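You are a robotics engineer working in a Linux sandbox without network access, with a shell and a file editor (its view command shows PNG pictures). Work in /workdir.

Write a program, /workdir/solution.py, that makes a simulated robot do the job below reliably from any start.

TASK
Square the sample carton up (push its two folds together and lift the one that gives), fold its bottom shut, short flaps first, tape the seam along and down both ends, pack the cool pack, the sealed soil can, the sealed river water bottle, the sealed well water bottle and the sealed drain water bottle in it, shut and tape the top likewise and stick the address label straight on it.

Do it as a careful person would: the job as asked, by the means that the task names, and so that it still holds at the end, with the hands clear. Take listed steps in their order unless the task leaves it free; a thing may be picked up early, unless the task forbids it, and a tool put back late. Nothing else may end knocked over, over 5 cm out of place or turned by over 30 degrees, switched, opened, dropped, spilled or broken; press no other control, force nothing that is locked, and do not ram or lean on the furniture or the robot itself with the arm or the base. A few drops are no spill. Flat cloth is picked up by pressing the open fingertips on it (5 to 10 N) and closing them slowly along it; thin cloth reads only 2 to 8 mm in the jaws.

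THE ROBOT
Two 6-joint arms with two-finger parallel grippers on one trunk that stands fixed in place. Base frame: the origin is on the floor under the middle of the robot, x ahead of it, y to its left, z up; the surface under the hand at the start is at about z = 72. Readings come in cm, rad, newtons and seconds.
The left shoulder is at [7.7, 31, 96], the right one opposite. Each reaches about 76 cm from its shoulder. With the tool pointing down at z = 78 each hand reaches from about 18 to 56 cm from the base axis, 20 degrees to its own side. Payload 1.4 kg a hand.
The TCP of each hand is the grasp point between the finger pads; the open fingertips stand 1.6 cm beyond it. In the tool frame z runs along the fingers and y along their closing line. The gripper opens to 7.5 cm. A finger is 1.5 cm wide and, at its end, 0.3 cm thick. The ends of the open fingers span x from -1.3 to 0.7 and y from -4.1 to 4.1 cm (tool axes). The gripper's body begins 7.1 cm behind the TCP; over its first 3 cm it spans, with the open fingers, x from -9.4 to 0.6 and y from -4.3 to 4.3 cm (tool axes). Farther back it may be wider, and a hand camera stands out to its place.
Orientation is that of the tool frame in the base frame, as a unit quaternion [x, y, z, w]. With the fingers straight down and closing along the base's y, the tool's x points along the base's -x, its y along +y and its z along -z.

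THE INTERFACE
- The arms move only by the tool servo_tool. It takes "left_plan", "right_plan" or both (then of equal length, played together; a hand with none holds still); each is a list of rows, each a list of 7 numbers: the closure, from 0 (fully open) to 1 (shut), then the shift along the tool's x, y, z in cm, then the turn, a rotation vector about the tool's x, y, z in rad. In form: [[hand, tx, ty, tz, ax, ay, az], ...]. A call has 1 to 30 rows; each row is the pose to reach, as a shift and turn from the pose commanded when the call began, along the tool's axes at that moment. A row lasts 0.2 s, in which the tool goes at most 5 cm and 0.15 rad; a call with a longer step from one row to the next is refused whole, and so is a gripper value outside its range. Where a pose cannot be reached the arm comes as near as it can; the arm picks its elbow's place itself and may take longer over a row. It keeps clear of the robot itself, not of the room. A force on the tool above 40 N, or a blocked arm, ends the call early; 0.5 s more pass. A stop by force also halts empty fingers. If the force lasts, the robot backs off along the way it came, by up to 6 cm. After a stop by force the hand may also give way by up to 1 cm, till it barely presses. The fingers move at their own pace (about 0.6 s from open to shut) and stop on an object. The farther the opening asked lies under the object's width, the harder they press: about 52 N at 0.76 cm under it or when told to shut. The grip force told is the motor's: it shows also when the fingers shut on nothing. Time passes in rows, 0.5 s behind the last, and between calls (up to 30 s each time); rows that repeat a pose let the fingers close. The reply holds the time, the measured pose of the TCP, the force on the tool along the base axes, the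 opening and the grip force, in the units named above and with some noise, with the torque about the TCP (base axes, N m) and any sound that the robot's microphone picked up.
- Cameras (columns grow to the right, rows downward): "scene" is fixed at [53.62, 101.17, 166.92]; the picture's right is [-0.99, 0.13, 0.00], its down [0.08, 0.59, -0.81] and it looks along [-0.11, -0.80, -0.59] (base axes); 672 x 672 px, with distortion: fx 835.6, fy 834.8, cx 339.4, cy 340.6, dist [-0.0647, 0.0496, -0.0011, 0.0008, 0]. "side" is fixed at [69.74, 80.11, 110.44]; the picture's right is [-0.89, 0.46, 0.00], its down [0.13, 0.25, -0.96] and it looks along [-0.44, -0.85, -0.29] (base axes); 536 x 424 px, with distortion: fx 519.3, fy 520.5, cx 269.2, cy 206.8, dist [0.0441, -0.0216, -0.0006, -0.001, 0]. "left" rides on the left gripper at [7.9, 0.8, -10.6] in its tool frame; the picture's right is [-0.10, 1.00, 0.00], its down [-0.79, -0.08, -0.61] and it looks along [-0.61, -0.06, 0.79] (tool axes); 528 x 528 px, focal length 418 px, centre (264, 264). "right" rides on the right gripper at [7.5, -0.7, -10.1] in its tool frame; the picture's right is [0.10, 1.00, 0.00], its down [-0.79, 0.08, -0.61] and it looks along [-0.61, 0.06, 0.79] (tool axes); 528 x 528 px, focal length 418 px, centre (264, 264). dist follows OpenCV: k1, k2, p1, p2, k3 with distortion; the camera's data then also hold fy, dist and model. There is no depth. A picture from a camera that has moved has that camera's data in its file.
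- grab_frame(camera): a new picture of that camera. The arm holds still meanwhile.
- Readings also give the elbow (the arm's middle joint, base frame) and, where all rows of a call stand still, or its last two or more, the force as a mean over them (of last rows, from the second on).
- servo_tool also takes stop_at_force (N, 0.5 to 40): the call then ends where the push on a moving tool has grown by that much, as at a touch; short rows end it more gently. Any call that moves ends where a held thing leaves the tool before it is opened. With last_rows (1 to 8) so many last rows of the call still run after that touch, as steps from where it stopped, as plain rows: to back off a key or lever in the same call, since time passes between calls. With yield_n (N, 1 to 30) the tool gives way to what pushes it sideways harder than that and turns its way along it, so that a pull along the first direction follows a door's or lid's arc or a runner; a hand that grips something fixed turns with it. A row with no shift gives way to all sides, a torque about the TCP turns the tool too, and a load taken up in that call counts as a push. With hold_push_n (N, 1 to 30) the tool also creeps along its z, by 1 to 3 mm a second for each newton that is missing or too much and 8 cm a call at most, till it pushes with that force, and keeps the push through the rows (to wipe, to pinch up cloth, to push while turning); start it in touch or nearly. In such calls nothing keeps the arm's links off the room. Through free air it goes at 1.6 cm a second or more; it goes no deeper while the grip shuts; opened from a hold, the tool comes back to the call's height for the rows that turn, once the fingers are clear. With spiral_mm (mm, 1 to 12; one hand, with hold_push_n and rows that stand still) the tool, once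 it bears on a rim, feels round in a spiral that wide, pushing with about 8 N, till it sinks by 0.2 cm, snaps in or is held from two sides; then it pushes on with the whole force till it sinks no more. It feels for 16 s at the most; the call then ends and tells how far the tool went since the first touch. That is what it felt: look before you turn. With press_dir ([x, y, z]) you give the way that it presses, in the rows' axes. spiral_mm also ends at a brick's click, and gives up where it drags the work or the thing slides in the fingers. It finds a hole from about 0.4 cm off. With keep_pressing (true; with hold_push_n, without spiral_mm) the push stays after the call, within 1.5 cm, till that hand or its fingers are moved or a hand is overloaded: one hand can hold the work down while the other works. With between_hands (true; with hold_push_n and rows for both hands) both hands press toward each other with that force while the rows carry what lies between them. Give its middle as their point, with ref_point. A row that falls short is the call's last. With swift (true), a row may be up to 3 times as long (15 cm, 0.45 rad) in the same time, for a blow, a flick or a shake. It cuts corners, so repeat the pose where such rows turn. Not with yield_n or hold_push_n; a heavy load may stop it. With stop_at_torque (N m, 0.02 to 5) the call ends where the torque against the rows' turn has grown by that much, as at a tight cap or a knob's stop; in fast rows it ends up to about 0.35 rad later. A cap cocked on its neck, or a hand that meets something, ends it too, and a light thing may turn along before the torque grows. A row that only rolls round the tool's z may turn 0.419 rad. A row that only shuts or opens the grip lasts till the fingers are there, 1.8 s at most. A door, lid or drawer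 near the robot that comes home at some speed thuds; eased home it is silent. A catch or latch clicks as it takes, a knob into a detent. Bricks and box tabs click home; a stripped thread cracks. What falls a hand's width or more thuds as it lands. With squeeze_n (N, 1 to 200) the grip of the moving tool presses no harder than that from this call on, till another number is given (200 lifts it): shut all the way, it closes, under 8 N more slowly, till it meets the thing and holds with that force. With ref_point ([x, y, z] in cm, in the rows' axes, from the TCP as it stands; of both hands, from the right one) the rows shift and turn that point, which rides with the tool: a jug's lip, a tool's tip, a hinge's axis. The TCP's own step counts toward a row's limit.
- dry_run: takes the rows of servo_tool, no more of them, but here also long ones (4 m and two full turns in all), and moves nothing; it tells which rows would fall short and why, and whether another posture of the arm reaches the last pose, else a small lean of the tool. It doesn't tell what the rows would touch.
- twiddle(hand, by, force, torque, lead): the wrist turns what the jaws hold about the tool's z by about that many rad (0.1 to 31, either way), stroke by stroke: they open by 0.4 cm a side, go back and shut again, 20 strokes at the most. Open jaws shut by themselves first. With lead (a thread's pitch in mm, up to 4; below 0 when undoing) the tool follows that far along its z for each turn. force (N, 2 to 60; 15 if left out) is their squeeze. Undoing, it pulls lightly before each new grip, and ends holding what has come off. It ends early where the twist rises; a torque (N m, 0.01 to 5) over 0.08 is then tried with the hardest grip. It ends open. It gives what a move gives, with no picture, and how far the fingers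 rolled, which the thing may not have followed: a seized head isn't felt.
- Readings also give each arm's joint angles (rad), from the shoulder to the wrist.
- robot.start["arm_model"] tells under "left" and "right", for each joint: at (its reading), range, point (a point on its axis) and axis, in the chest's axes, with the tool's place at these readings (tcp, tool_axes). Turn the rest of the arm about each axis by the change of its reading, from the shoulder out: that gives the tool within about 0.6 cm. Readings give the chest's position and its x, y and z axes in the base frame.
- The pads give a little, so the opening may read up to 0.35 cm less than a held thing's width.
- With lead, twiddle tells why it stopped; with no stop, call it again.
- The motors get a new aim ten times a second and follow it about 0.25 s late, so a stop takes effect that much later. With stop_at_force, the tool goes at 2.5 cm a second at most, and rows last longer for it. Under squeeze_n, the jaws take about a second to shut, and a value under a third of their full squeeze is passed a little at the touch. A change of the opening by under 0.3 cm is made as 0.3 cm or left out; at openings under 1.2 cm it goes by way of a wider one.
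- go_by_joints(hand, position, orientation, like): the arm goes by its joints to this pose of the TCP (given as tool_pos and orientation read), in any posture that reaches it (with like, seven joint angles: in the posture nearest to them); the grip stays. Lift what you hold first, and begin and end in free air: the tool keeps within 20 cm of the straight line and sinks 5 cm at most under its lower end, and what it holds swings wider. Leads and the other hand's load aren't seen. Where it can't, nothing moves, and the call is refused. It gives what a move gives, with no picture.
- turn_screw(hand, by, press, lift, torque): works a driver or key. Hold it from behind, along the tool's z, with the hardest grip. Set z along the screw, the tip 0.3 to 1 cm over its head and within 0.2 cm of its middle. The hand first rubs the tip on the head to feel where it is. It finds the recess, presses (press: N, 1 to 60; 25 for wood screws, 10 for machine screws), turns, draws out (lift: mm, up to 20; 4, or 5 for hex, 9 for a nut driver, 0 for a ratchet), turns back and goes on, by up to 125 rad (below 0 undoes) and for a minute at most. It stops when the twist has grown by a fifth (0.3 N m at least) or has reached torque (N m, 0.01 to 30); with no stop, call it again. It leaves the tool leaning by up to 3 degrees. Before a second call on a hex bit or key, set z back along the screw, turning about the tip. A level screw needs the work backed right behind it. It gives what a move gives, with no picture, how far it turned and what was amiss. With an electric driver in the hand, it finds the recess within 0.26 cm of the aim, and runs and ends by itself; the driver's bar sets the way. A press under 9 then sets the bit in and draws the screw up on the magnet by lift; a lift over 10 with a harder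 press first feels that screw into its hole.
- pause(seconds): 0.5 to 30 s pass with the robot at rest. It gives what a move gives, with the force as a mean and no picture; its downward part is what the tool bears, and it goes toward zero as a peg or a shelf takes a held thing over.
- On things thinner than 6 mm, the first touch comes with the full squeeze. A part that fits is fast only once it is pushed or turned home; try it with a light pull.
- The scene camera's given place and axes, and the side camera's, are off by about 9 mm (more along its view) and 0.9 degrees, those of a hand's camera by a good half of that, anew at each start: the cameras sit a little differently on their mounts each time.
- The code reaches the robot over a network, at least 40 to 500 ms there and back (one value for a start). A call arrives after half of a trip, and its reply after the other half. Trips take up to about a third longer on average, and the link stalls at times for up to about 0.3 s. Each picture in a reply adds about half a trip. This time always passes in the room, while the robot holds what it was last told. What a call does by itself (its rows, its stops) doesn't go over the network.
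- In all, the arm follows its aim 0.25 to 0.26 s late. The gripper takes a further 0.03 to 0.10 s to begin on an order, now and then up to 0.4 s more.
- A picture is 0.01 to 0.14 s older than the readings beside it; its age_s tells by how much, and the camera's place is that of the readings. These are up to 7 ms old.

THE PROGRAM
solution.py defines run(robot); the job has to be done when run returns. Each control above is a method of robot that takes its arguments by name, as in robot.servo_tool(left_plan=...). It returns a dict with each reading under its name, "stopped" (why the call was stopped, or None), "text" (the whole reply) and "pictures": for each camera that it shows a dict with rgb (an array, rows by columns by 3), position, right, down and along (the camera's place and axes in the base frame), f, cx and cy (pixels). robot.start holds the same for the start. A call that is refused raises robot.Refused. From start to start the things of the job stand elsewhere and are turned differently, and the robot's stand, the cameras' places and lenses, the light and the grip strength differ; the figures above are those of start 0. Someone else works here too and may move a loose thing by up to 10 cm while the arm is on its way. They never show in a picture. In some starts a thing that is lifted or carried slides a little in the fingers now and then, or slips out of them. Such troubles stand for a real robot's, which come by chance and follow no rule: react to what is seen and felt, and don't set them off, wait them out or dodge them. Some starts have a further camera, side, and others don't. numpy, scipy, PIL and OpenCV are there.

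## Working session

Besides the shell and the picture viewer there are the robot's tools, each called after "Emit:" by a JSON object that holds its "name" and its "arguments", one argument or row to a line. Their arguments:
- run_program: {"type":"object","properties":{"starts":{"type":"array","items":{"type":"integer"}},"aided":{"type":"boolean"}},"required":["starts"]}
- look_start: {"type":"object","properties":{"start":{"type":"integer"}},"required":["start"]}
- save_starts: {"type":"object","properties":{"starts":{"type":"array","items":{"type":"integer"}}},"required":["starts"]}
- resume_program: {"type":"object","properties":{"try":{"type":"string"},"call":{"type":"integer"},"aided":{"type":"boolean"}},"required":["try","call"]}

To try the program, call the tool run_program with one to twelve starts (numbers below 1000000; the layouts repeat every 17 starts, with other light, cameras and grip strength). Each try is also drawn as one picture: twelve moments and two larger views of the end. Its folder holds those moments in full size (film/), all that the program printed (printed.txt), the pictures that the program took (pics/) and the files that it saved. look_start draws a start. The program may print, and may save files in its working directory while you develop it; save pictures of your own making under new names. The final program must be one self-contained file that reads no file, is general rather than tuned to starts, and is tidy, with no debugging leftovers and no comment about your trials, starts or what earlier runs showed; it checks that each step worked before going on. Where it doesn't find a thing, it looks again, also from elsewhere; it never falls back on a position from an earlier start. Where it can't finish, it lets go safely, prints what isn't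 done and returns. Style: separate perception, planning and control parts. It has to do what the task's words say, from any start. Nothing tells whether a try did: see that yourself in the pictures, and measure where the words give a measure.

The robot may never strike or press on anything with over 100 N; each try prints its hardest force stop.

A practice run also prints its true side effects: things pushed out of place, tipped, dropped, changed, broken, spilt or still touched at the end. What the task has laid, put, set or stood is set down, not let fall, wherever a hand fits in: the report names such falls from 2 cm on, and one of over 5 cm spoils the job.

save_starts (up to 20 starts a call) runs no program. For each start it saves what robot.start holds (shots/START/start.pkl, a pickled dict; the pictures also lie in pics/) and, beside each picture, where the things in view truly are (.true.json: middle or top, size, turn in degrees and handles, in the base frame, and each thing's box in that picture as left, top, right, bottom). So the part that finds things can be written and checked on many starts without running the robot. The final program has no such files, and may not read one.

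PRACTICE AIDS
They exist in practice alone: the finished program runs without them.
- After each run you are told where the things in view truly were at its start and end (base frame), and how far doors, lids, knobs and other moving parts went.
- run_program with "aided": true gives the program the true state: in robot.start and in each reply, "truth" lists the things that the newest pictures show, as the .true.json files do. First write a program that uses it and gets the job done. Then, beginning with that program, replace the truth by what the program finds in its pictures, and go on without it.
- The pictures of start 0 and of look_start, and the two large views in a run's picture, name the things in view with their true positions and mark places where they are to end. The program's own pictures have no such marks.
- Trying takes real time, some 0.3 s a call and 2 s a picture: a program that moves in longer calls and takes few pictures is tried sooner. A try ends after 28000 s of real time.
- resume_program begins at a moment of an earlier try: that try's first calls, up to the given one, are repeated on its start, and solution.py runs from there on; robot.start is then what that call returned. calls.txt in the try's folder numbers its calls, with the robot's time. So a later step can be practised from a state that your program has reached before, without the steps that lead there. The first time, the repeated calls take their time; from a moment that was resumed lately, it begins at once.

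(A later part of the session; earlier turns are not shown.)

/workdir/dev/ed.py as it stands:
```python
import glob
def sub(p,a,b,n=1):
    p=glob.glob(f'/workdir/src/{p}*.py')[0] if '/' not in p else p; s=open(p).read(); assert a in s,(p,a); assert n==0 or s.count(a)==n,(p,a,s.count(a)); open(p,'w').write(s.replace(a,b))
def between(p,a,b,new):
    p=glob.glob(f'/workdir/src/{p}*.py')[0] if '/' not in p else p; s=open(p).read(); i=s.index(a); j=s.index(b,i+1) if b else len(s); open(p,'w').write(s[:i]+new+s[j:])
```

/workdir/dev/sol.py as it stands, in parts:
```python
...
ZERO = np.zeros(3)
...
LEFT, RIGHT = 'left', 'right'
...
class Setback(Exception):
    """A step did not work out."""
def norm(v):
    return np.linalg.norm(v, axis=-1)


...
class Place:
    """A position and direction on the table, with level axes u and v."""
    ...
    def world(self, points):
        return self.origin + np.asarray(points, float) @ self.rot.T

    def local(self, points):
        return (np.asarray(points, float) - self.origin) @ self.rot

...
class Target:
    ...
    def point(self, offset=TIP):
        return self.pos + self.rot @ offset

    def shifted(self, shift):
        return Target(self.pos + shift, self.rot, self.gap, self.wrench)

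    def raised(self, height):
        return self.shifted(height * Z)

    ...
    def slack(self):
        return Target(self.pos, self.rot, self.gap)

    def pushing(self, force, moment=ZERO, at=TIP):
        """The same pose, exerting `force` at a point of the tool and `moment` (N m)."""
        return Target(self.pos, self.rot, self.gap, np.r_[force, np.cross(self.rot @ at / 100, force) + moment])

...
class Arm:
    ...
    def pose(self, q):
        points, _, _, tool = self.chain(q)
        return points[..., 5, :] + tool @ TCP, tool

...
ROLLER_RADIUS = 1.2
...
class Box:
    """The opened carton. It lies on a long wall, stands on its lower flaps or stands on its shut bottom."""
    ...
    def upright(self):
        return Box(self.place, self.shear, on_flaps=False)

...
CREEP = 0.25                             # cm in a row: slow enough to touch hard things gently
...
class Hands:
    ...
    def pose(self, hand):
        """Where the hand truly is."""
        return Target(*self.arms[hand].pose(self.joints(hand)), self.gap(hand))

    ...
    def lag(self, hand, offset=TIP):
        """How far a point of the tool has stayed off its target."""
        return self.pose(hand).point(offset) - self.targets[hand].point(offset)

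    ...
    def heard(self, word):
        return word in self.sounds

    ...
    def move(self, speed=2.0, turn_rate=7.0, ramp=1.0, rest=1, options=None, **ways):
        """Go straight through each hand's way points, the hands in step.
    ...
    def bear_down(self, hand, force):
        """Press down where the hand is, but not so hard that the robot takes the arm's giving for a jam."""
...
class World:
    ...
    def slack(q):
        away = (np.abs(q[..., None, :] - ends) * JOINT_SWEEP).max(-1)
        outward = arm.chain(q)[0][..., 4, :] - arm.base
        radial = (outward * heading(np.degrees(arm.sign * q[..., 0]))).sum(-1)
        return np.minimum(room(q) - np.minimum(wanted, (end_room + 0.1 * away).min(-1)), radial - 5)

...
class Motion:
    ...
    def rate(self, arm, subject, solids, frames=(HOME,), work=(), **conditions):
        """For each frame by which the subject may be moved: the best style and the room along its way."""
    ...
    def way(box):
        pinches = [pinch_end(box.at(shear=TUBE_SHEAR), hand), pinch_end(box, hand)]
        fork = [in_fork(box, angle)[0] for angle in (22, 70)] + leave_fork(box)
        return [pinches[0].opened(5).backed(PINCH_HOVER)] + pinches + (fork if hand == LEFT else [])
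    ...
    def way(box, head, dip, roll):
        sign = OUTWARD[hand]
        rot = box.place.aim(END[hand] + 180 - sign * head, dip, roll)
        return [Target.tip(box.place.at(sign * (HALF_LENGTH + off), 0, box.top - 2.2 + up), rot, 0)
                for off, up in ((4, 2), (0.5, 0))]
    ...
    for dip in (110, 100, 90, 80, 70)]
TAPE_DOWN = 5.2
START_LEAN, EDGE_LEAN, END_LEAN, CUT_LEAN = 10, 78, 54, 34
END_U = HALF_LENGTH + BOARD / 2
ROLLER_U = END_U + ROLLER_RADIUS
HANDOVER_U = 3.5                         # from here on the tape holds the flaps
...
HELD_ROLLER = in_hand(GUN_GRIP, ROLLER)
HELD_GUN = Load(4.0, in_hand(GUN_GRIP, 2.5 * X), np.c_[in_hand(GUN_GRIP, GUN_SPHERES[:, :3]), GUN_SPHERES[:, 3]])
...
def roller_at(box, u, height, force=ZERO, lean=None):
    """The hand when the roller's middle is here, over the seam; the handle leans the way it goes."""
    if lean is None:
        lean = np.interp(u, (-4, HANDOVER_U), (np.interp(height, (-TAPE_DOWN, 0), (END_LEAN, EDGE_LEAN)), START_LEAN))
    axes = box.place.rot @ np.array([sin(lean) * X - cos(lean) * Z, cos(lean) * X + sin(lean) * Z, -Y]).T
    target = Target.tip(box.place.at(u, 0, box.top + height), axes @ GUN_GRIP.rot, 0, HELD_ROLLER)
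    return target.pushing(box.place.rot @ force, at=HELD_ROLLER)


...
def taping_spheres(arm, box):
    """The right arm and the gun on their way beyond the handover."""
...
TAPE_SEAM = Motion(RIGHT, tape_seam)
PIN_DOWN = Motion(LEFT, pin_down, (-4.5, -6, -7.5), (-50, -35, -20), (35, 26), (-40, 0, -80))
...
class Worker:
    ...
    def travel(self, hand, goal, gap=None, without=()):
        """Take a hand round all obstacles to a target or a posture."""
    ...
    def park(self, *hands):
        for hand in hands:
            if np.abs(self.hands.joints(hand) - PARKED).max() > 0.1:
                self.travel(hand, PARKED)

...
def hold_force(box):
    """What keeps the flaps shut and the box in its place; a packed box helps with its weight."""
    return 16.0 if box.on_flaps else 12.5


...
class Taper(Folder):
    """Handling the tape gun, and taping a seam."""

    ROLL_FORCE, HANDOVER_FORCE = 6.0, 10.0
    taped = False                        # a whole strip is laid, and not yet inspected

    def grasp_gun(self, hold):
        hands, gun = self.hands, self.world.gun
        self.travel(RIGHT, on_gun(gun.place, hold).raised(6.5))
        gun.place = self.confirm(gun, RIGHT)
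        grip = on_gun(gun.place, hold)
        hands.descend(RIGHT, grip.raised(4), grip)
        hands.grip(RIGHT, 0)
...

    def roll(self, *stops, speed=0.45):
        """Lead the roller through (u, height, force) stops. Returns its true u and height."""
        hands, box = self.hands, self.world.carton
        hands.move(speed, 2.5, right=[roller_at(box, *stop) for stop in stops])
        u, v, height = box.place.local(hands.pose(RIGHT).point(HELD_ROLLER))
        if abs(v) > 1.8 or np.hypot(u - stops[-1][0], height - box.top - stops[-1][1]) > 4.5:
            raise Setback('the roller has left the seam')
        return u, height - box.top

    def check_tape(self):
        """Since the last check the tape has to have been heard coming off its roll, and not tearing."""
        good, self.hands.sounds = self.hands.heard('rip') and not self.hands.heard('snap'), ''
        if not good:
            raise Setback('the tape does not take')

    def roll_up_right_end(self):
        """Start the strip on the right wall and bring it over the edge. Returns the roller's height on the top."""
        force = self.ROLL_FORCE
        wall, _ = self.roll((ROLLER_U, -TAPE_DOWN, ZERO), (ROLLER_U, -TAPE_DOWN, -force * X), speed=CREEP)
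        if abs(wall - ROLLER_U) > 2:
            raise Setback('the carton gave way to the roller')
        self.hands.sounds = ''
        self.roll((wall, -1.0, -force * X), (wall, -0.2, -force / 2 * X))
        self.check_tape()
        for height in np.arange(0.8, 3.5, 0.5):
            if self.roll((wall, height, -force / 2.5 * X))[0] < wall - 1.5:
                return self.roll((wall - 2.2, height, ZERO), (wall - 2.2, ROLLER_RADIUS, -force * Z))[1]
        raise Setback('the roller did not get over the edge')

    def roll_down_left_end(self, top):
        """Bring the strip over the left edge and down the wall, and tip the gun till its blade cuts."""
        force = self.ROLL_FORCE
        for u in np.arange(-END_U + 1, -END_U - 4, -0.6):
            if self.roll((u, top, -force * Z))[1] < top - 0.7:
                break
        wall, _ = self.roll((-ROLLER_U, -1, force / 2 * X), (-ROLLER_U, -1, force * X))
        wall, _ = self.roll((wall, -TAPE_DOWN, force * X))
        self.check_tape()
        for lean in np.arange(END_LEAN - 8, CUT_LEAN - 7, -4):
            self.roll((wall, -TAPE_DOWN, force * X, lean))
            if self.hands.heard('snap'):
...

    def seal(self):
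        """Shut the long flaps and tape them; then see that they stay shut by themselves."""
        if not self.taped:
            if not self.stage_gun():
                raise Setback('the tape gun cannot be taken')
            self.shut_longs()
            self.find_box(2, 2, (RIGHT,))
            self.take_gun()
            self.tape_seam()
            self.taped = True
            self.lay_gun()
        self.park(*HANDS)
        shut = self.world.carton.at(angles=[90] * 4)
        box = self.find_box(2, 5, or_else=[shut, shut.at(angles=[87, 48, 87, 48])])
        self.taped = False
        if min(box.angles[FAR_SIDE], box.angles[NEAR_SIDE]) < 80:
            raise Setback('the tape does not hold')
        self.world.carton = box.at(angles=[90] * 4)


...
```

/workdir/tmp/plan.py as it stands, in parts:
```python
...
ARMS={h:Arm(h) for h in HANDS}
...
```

View /workdir/tmp/z.png

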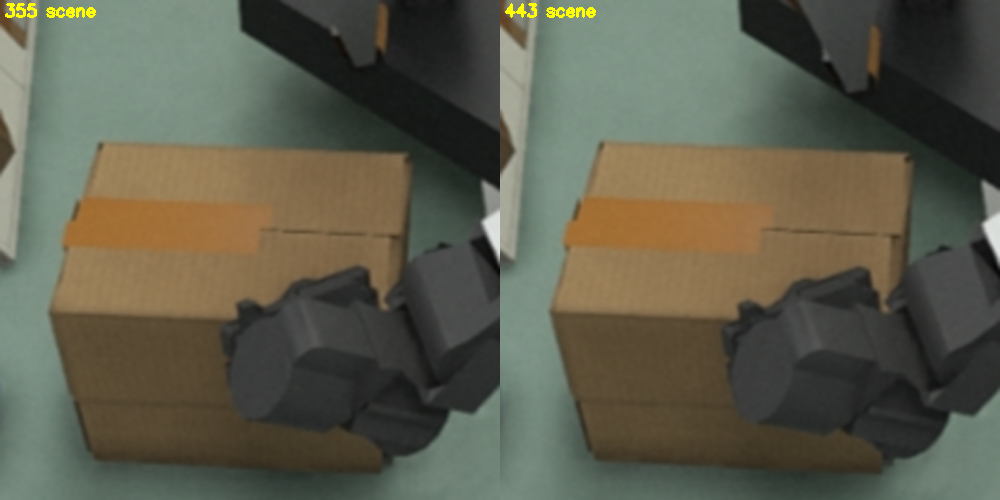

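```bash
cd /workdir/dev; rm once.py
python3 - <<'EOF'
from ed import *
between('n_',"    def roll(self","    def seal(self",'''    def roll(self, *stops, speed=0.45):
        """Lead the roller through (u, height, force) stops, steering it along its line. Returns its true u and height."""
        hands, box = self.hands, self.world.carton
        hands.sounds = ''
        hands.move(speed, 2.5, right=[roller_at(box, *stop).shifted((self.line + self.steer) * box.place.v) for stop in stops])
        u, v, height = box.place.local(hands.pose(RIGHT).point(HELD_ROLLER)) - box.top * Z
        off = np.hypot(u - stops[-1][0], height - stops[-1][1])
        if abs(v - self.line) > 3 or off > 4.5:
            raise Setback('the roller has left the seam')
        self.steer += (0.7 if off < 2 else 0.3) * (self.line - v)
        if hands.heard('rip'):
            self.heard_at = np.array([u, height])
        return u, height

    def seek(self, first, *stops):
        """The tape takes only close to the seam: go over some stops again, further aside each time, till it is heard."""
        line = self.line
        for aside in (1.1, -1.1, 2.2, -2.2):
            self.line = line + aside
            self.roll(first)
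            self.heard_at = None
            for stop in stops:
                reached = self.roll(stop)
            if self.heard_at is not None:
                return reached
        raise Setback('the tape does not take')

    def lay(self, stops):
        """Roll the strip on through stops, listening to it. Returns the roller's last u and height."""
        for index, stop in enumerate(stops):
            reached = self.roll(stop)
            if index > 1 and norm(reached - self.heard_at) > self.SILENCE:
                reached = self.seek(*stops[max(0, index - 3):index + 1])
            if self.hands.heard('snap'):
                raise Setback('the tape has torn')
        return reached

    def roll_up_right_end(self):
        """Start the strip on the right wall and bring it over the edge. Returns the roller's place on the top."""
        push, self.line, self.steer, self.heard_at = -self.WALL_FORCE * X, 0.0, 0.0, None
        off, on = (ROLLER_U + 1, -TAPE_DOWN, ZERO), (ROLLER_U, -TAPE_DOWN, push)
        self.roll(off)
        wall, _ = self.roll((ROLLER_U, -TAPE_DOWN, ZERO), on, speed=CREEP)
        if abs(wall - ROLLER_U) > 2:
            raise Setback('the carton gave way to the roller')
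        if self.heard_at is None:
            self.seek(off, on, on)
        self.lay([(wall, height, push) for height in np.linspace(-TAPE_DOWN + 0.4, -1, 3)])
        self.roll((wall, -0.2, push / 2))
        for height in np.arange(0.8, 3.5, 0.5):
            if self.roll((wall, height, push / 2.5))[0] < wall - 1.5:
                return self.roll((wall - 2.2, height, ZERO), (wall - 2.2, ROLLER_RADIUS, -self.TOP_FORCE * Z))
        raise Setback('the roller did not get over the edge')

    def roll_down_left_end(self, top):
        """Bring the strip over the left edge and down the wall, and tip the gun till its blade cuts."""
        push, level = self.WALL_FORCE * X, top - ROLLER_RADIUS
        for u in np.arange(-END_U + 1, -END_U - 4, -0.6):
            if self.roll((u, top, -self.WALL_FORCE * Z))[1] < top - 0.7:
                break
        self.roll((-ROLLER_U - 0.4, level - 2.3, ZERO))
        wall, _ = self.roll((-ROLLER_U, level - 2.3, push), speed=CREEP)
        if self.hands.heard('snap'):
            raise Setback('the tape has torn')
        wall, _ = self.lay([(wall, level - depth, push) for depth in np.linspace(2, TAPE_DOWN - 0.4, 3)])
        end, sounds = level - TAPE_DOWN, ''
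        for lean in np.arange(END_LEAN, CUT_LEAN - 7, -4):
            self.roll((wall, end, push, lean))
            sounds += self.hands.sounds
            if sounds.rfind('snap') > sounds.rfind('rip'):
                return self.roll((wall, end, ZERO, lean), (wall - 3, end, ZERO, lean), speed=1)
        raise Setback('the tape was not cut')

    def tape_seam(self):
        """With the flaps held shut: run the tape up the right end, along the seam and down the left end."""
        hands, box, press = self.hands, self.world.carton, -self.TOP_FORCE * Z
        holder = hands.targets[LEFT].slack()
        above, pin = self.way(PIN_DOWN, box, other=taping_spheres(self.arms[RIGHT], box))
        self.travel(RIGHT, roller_at(box, ROLLER_U + 4, -TAPE_DOWN), without=(self.world.gun,))
        edge, top = self.roll_up_right_end()
        self.lay([(u, top, press - 0.7 * X) for u in np.linspace(edge - 1, HANDOVER_U, 5)])
        self.roll((HANDOVER_U, top, 1.3 * press))
        hands.move(1.2, left=[holder, holder.raised(4), above, pin.raised(1.5)])
        hands.move(CREEP, left=[pin, pin.pushing(-3 * Z)])
        if hands.lag(LEFT)[2] < -1.2:
            raise Setback('the carton is not under the finger')
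        hands.bear_down(LEFT, hold_force(box))
        _, top = self.lay([(u, top, press) for u in np.linspace(HANDOVER_U, -END_U + 2, 11)])
        self.roll_down_left_end(top)
        hands.move(1.2, left=[pin, above, above.raised(5)])
        self.park(LEFT)
        hands.move(1.5, right=hands.targets[RIGHT].raised(TAPE_DOWN + 5))

''')
sub('n_','''    ROLL_FORCE, HANDOVER_FORCE = 6.0, 10.0
''','''    WALL_FORCE, TOP_FORCE = 6.0, 7.5
    SILENCE = 2.7                        # tape that is being laid is heard at least once in so many cm
    line = steer = 0.0                   # where the roller is to run, across the seam, and the aim that keeps it there
    heard_at = None                      # where the roller was when the tape was last heard
''')
sub('f_',"TAPE_DOWN = 5.2","TAPE_DOWN = 4.7")
sub('f_',"np.interp(u, (-4, HANDOVER_U), (np.interp(height, (-TAPE_DOWN, 0)","np.interp(u, (-9, HANDOVER_U), (np.interp(height, (-TAPE_DOWN, -1)")
EOF
./build; grep -n "def seal" -B3 sol.py | head; cd ../tmp; cat > p5.py <<'EOF'
from plan import *
for W in (Place(42,-16,-60),Place(42,-10,-60),Place(40,-20,-60),Place(44,-18,-60),Place(41,-18.5,-50)):
  for box in (Box(W,90),Box(W,90).upright()):
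    box.angles=dict.fromkeys(SIDES,90.)
    print(W.numbers,TAPE_SEAM.rate(ARMS[RIGHT],box,[],held=HELD_GUN.spheres)[1],PIN_DOWN.rate(ARMS[LEFT],box,[],other=taping_spheres(ARMS[RIGHT],box)))
EOF
python3 p5.py
```

```text
3032-        self.park(LEFT)
3033-        hands.move(1.5, right=hands.targets[RIGHT].raised(TAPE_DOWN + 5))
3034-
3035:    def seal(self):
[ 42. -16. -60.] [5.] ([(-7.5, -35, 26, -40)], array([2.2]))
[ 42. -16. -60.] [0.5] ([(-4.5, -35, 26, -40)], array([2.7]))
[ 42. -10. -60.] [4.1] ([(-7.5, -35, 26, -40)], array([0.9]))
[ 42. -10. -60.] [0.5] ([(-6, -35, 26, -40)], array([2.4]))
[ 40. -20. -60.] [2.9] ([(-6, -35, 26, -40)], array([2.4]))
[ 40. -20. -60.] [-0.1] ([(-4.5, -35, 26, -40)], array([2.7]))
[ 44. -18. -60.] [6.3] ([(-7.5, -35, 26, -40)], array([1.4]))
[ 44. -18. -60.] [1.8] ([(-4.5, -35, 26, -40)], array([2.3]))
[ 41.  -18.5 -50. ] [0.7] ([(-4.5, -50, 26, -40)], array([2.9]))
[ 41.  -18.5 -50. ] [-0.5] ([(-4.5, -50, 26, -40)], array([2.9]))
```

```bash
cd /workdir; for s in 4 7 14; do echo "-- $s"; awk '/== checkpoint [0-9]* 3 /,/== checkpoint [0-9]* 4 /' runs/109_start$s/log.txt | grep -v "look_at\|park\|let_go\|withdraw" | sed 's/head pan.*\]//' | cut -c1-170 | head -14; done; sed -n '/^FORK_DEPTH/,/^RAISE_BOX/p' src/f_motions.py
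```

```text
-- 4
== checkpoint 158 3 square the carton up  cpu=2 t=402
#160 approach:2256 R 24,-14,94 e0.1,0.3,0.1 a0 g6.9  
#161 approach:2256 R 23,-15,92 e0.0,0.3,0.1 a1 g6.9  
#164 raise_by_flap:2676 R 42,-10,97 e0.1,0.1,-0.1 a1 g2.1  
   T [39.2, -4.3, 72.2] yaw -72 tilt 0 | Bw=128 Lw=52
#165 raise_by_flap:2676 R 44,-9,98 e0.0,0.1,-0.1 a0 g1.8  
#166 raise_by_flap:2677 R 44,-9,98 e0.1,0.1,-0.1 a1 g0.0  
Setback while trying to stand it up: the flap is not in the fingers
   box  [ 37.9  -3.4 -70.6  52.7   1.4   1.7  -0.3   9.1] err [-1.3  0.9  1.4  0.6  1.4  1.7 -0.3  9.1] (np.float64(0.9688473520249221), 2)
#178 approach:2256 R 27,-15,93 e0.0,0.3,0.2 a1 g6.9  
#179 approach:2256 R 28,-14,93 e-0.0,0.2,0.1 a0 g6.9  
#182 raise_by_flap:2676 R 46,-8,97 e-0.1,0.1,-0.2 a1 g2.3  
   T [44.8, -2.5, 80.1] yaw -69 tilt 39 |
#183 raise_by_flap:2676 R 48,-7,98 e0.0,0.0,-0.1 a1 g1.7  
-- 7
== checkpoint 112 3 square the carton up  cpu=2 t=274
#114 approach:2256 L 28,11,93 e-0.2,0.0,-0.3 a1 g6.9 
#115 approach:2256 L 30,3,92 e-0.3,0.2,-0.3 a0 g6.9 
#118 raise_by_flap:2676 L 48,-3,97 e-0.1,-0.1,0.0 a0 g2.2 
   T [48.5, 4.6, 72.2] yaw -104 tilt 0 |
#119 raise_by_flap:2676 L 50,-4,98 e-0.1,-0.0,-0.0 a0 g1.9 
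#120 raise_by_flap:2677 L 50,-4,98 e-0.0,-0.1,-0.0 a0 g0.0 
Setback while trying to stand it up: the flap is not in the fingers
   box  [  48.2    4.7 -103.7   50.2    6.2    2.6    1.1    3.2] err [-0.3  0.1  0.3  1.5  6.2  2.6  1.1  3.2] (np.float64(0.8176943699731903), 2)
#131 approach:2256 L 29,7,91 e-0.3,0.0,-0.1 a0 g6.3 
#132 approach:2256 L 33,1,92 e-0.2,0.0,0.1 a0 g6.3 
#135 raise_by_flap:2676 L 52,-4,97 e-0.5,-0.2,-0.1 a1 g1.3 
   T [52.2, 1.9, 80.0] yaw -97 tilt 36 | Bw=125 Lw=55 Rw=55
#136 raise_by_flap:2676 L 54,-4,97 e-0.2,-0.3,0.2 a0 g0.9 
-- 14
== checkpoint 123 3 square the carton up  cpu=2 t=343
#125 approach:2256 R 28,-9,92 e-0.1,-0.2,-0.1 a0 g6.9 
#128 raise_by_flap:2676 R 47,-10,97 e-0.0,0.1,0.1 a0 g2.3 
   T [46.5, -2.9, 72.2] yaw -90 tilt 0 | Bw=129 Lw=51 Rw=51
#129 raise_by_flap:2676 R 49,-10,97 e-0.2,0.3,-0.0 a0 g1.9 
#130 raise_by_flap:2677 R 49,-10,97 e-0.0,0.2,0.0 a0 g0.0 
Setback while trying to stand it up: the flap is not in the fingers
   box  [ 45.7  -2.7 -90.1  51.4  -1.2  -1.   -0.1  11.6] err [-0.8  0.2 -0.1  0.1 -1.2 -1.  -0.1 11.6] (np.float64(0.888283378746594), 2)
#142 approach:2256 R 32,-10,93 e-0.1,-0.1,-0.0 a0 g5.6 
#145 raise_by_flap:2676 R 52,-10,97 e-0.2,-0.1,-0.1 a1 g0.9 
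   T [49.9, -3.1, 80.3] yaw -87 tilt 39 | Bw=125 Lw=55 Rw=55
#146 raise_by_flap:2676 R 54,-10,98 e-0.3,-0.1,-0.1 a1 g0.9 
   T [50.6, -3.1, 81.2] yaw -87 tilt 44 |
#147 raise_by_flap:2677 R 54,-10,98 e-0.2,-0.1,-0.1 a1 g0.3 
FORK_DEPTH = 3.8


def raised_flap(box, tilt, dip, skew, roll):
    """The hand at the flap while the tube is tipped up about its far end."""
    rise, reach = 2 * HALF_WIDTH * sin(box.shear), box.middle + FLAT_SIDE - FORK_DEPTH
    point = box.place.at(1.4 * HALF_WIDTH * cos(box.shear), box.middle - reach * cos(tilt) + rise * sin(tilt),
                         reach * sin(tilt) + rise * cos(tilt))
    gap = 0.9 + 1.15 * FORK_DEPTH * sin(max(0, dip - tilt))
    rot = turn(box.place.u, -dip) @ box.place.aim(90 + skew, 0, roll)
    return Target.tip(point, rot, gap, finger(-np.sign(roll), gap))


def hanging_tilt(box):
    """The tilt at which the box hangs in balance from its flap."""
    return 56 if box.on_flaps else 45


def fork_flap(box, dip, skew, roll):
    hooked = raised_flap(box, 0, dip, skew, roll)
    under = hooked.opened(hooked.gap + 2.2).shifted(-0.5 * Z)
    outside = under.shifted(-(FORK_DEPTH + 2) * box.place.v)
    return [outside.raised(7), outside, under] + [raised_flap(box, tilt, max(dip, tilt), skew, roll)
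                                                  for tilt in np.linspace(0, hanging_tilt(box) - 8, 5)]


def lying_like(box):
    """The lying tube that would become this standing one if it were tipped up on the spot."""
    foot = box.place.world(-HALF_WIDTH * heading(box.shear))
    return Box(Place(*foot[:2], box.place.yaw).moved(v=-box.middle), box.shear, True, box.on_flaps)


def carry_stages(lying, standing):
    """The tube's places, tilts and heights while it is carried to where it shall stand, and set down leaning."""
    goal, hanging = lying_like(standing).place, hanging_tilt(lying)
    stages = (0, 0, -8, 0), (0.1, 1.5, -4, 1.5), (0.55, 1.5, 4, 1.5), (1, 0, 13, 1.4), (1, 0, 16, 0), (1, 0, 79 - hanging, 0)
    return [(lying.at(lying.place.toward(goal, share).moved(v=-back)), hanging + tilt, height)
            for share, back, tilt, height in stages]


def carry_tube(lying, standing, skew, roll):
    """While the tube hangs, its flap bends a little."""
    return [raised_flap(box, tilt, tilt + 4 * height, skew, roll).opened(0).raised(height)
            for box, tilt, height in carry_stages(lying, standing)]


def raise_box(boxes, dip, skew, roll):
    """From the first of the boxes, which lies, to the second, which stands."""
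    return fork_flap(boxes[0], dip, skew, roll) + carry_tube(*boxes, skew, roll)


FORK_STYLES = (35, 48, 60), (0, 25, -25), (90, -90)
FORK_FLAP = {hand: Motion(hand, fork_flap, *FORK_STYLES) for hand in HANDS}
RAISE_BOX = {hand: Motion(hand, raise_box, *FORK_STYLES) for hand in HANDS}
```

```bash
cd /workdir; ls; wc -l src/*.py; cat dev/todo.py; cat dev/devrun.py; cat solution.py; ls runs 2>/dev/null | tail -5
```

```text
dev
pics
runs
shots
solution.py
src
start0
tmp
   221 src/a_geometry.py
   129 src/b_robot.py
   249 src/b_things.py
   215 src/c_control.py
   435 src/d_perception.py
   178 src/e_planning.py
   367 src/f_motions.py
    75 src/g_gun.py
   203 src/g_layout.py
   139 src/h_items.py
   245 src/j_worker.py
    97 src/k_items.py
   154 src/l_erect.py
   159 src/m_fold.py
   186 src/n_tape.py
    55 src/o_turn.py
    65 src/p_label.py
    85 src/z_job.py
  3257 total
from devrun import *
STOP=None
def things(j): print('   off',*[f'{t.name[:5]}{off(t)}' for t in j.world.things() if isinstance(t,Thing) and norm(np.nan_to_num(off(t))*[1,1,.2])>1.3])
_step,_fb,_find,_let=Job.take_step,Worker.find_box,Worker.find,Job.let_go
def take_step(j,name,step):
    S.watch=2<=j.steps_done<=11 and j.steps_done!=8; t=time.process_time()
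    ok=_step(j,name,step)
    if j.steps_done==0: print({k[:5]:np.round(v,2).tolist() for k,v in j.scores.items()},j.residual)
    if j.steps_done==1 and ok: print('F',j.flat_place.moved(8).numbers,'W',j.work.numbers,'gun',j.world.gun.place.numbers,j.world.gun_home.numbers)
    if j.steps_done==12: print(j.hold,j.scores.get('peeled'))
    if j.steps_done==13: snap(); print(S.truth['address label'],j.world.carton.numbers)
    things(j); j.steps_done+=ok; checkpoint(f'{j.steps_done} {name} {"" if ok else "FAILED"} cpu={time.process_time()-t:.0f}'); j.steps_done-=ok
    if j.steps_done+1==STOP: raise Done
    return ok
def find_box(j,*a,**k):
    try: return _fb(j,*a,**k)
    finally:
        try: boxerr()
        except Exception as e: print('   box ?',e)
def find(j,t,*a,**k):
    try: return _find(j,t,*a,**k)
    finally: print('   find',t.name,t.place.numbers,'err',off(t),np.round(j.scores.get(t.name,0),2).tolist())
def let_go(j): snap(); return _let(j)
Job.take_step,Worker.find_box,Worker.find,Job.let_go=take_step,find_box,find,let_go
def main(j):
    w=j.world
    if os.path.exists('/workdir/dev/once.py'): exec(open('/workdir/dev/once.py').read(),{**globals(),'j':j,'w':w,'hands':j.hands})
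    j.run()
"""dev harness: logging, checkpoints, truth. dev/todo.py: RESUME=(try,call) or None; main(job)"""
import sys,os,glob,pickle,shutil,traceback,time
import sol
from sol import *
np.set_printoptions(precision=1,suppress=True,linewidth=200)
class Done(BaseException): pass
class S: n=0; truth={}; last={}; job=None; free=[]; pics=False; watch=False; shown={}; at=np.zeros(5)
short=lambda n:n.replace('sample ','').replace('sealed ','').replace('red ','').replace('carton leaflet','leaflet')
def note(r):
    if 'truth' in r: S.last={short(x['name']):x for x in r['truth']}; S.truth.update(S.last)
f=lambda v,n=1:','.join(f'{x:.{n}f}' for x in v)
def where():
    fr=[x for x in traceback.extract_stack() if x.filename.endswith(('sol.py','todo.py')) and x.name not in ('call','send','play','move','follow','grip','take','relax','settle','travel','main','<lambda>')]
    return f'{fr[-1].name}:{fr[-1].lineno}' if fr else 'todo'
_call,_send=Hands.call,Hands.send
def call(s,name,**k):
    S.n+=1; r=_call(s,name,**k); note(r); S.reply=r
    if name=='grab_frame' and S.pics: print(f'#{S.n} pic',k['camera'],where())
    return r
def send(s,rows,opt):
    err=''
    try: _send(s,rows,opt)
    except Stopped as e: err='STOP '+str(e)[:90]; raise
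    finally:
        out=[]
        for h,(_,_,g) in rows[-1].items():
            p=s.pose(h); out.append(f"{h[0].upper()} {f(g.point(),0)} e{f(p.point()-g.point())} a{np.degrees(norm(to_rotvec(p.rot@g.rot.T))):.0f} g{s.gap(h):.1f}"+(f' F{f(g.wrench[:3],0)}' if g.wrench.any() else ''))
            if not g.wrench.any() and not s.loads[h].weight and not err: S.free.append((h,s.arms[h].solve(*s.command[h])[0],s.read_joints(h),s.drag[h].copy(),where()))
            if h==RIGHT and s.loads[h].weight>3 and isinstance(S.job.world.carton,Box): b=S.job.world.carton; out.append('roller '+f(b.place.local(p.point(HELD_ROLLER))-b.top*Z)+roller_truth(b))
        x=[l[:110] for l in S.reply['text'].split('\n') if not l.startswith(('t:','stops so far','stopped in','left_','right_','chest','left joints allow','right joints allow'))]
        print(f'#{S.n}',where(),' | '.join(out),err,*x)
        if S.watch and 'carton' in S.last: flaps(True)
Hands.call,Hands.send=call,send
_take=Packer.take_item
def take_item(s,c): print('carry',c.item.name,c.hand,c.dip,c.shift,round(c.pick_head),c.foot,c.set_head,round(c.merit,1),c.final); return _take(s,c)
Packer.take_item=take_item
mark=lambda r:[r['t']/20,*r['left_tool_pos'],*r['right_tool_pos'],*r['left_orientation'],*r['right_orientation']]
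def lookup(r):
    best=(9e9,)
    for p in sorted(glob.glob('/workdir/runs/*/state/index.txt')):
        for l in open(p):
            n,*m=map(float,l.split()); d=norm(np.array(m)-mark(r))
            if d<best[0]+.002: best=d,p.replace('index.txt',f'{int(n)}.pkl'),int(n)
    print('resume',best); return best[1:]
def checkpoint(tag=''):
    os.makedirs('state',exist_ok=True); h=S.job.hands; r,h.robot=h.robot,None; h.reading={k:v for k,v in h.reading.items() if k!='pictures'}
    pickle.dump((S.job.__dict__,S.truth,S.last),open(f'state/{S.n}.pkl','wb')); h.robot=r
    open('state/index.txt','a').write(' '.join(map(str,[S.n,*mark(h.reading)]))+'\n'); print(f'== checkpoint {S.n} {tag} t={h.reading["t"]:.0f}')
def snap(cam='scene'): S.job.hands.call('grab_frame',camera=cam)
def say(*a): print(*a); print(*a,file=S.out)
def off(thing):
    x=S.truth.get(thing.name)
    if x is None or thing.place is None: return np.full(3,np.nan)
    d=thing.place.numbers-[*x['centre'][:2],x['yaw']]; return np.r_[d[:2],wrap(d[2],thing.period) if thing.period else 0]
def flaps(news=False):
    c=S.truth['carton']; s=f"   T {c['centre']} yaw {c['yaw']:.0f} tilt {c['tilt']}{'' if 'carton' in S.last else ' (old)'} |"
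    for k,x in sorted(S.last.items()):
        if 'now' in x and k.startswith('carton'):
            w=k.split()[1:]; key=w[0][0].upper()+w[1][0]
            if not news or abs(S.shown.get(key,0)-x['now'])>1.5: s+=' '+key+f"={x['now']:.0f}"; S.shown[key]=x['now']
    now=np.r_[c['centre'],c['yaw']/4,c['tilt']/4]
    if not news or not s.endswith('|') or norm(now-S.at)>.35: print(s); S.at=now
def run(robot):
    for n in ('todo','sol'): shutil.copy(f'/workdir/dev/{n}.py',f'{n}_copy.py')
    S.out=sys.stdout; sys.stdout=open('log.txt','w',buffering=1)
    import todo
    try:
        cls=getattr(sol,'Job',Worker)
        if robot.start.get('t',1)>0.01:
            p,n=lookup(robot.start); d,S.truth,S.last=pickle.load(open(p,'rb'))
            S.job=cls.__new__(cls); S.job.__dict__.update(d); S.job.hands.robot=robot; S.n=n
        else: S.job=cls(robot); note(robot.start)
        todo.main(S.job)
    except Done: pass
    except Exception:
        say('ABORT',''.join(traceback.format_exception(*sys.exc_info())[-3:])[-600:])
        try: snap()
        except Exception: pass
    finally:
        checkpoint('end'); pickle.dump(S.free,open('free.pkl','wb')); sys.stdout=S.out
def true_box(box):
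    T=S.truth; c={k:np.array(T['carton'+k]['centre']) if 'carton'+k in S.last else None for k in ('',' back wall',' left wall',' right wall')}
    f,b,l,r=c.values(); yaw=T['carton']['yaw']
    if box.lying:
        sh=[x['now'] for k,x in S.last.items() if k in('carton left wall','carton right wall')]
        return np.array([*T['carton']['centre'][:2],yaw,sh[0] if sh else np.nan,0,0,0,0])
    mid=(f+b)/2 if f is not None and b is not None else (l+r)/2 if l is not None and r is not None else np.full(3,np.nan)
    yaw=box.place.yaw+wrap(yaw-box.place.yaw,180); sh=[x['now'] for k,x in S.last.items() if k in('carton left wall','carton right wall')]
    s=(bearing(b-f)-yaw)%180 if f is not None and b is not None else np.nan
    end='bottom' if box.on_flaps else 'top'; names=('right','back','left','front') if box.on_flaps else ('right','front','left','back')
    return np.array([*mid[:2],yaw,s]+[S.last.get(f'carton {n} {end} flap',{}).get('now',np.nan) for n in names])
def boxerr(tag=''):
    b=S.job.world.carton; t=true_box(b); print('   box',tag,b.numbers,'err',b.numbers-t,S.job.scores.get('box'))

def roller_truth(b): return ''
import sys; sys.path.insert(0,'/workdir/dev')
def run(robot):
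    import devrun; devrun.run(robot)
112_start2
113_start2
114_start2
115_start2
116_start2
```

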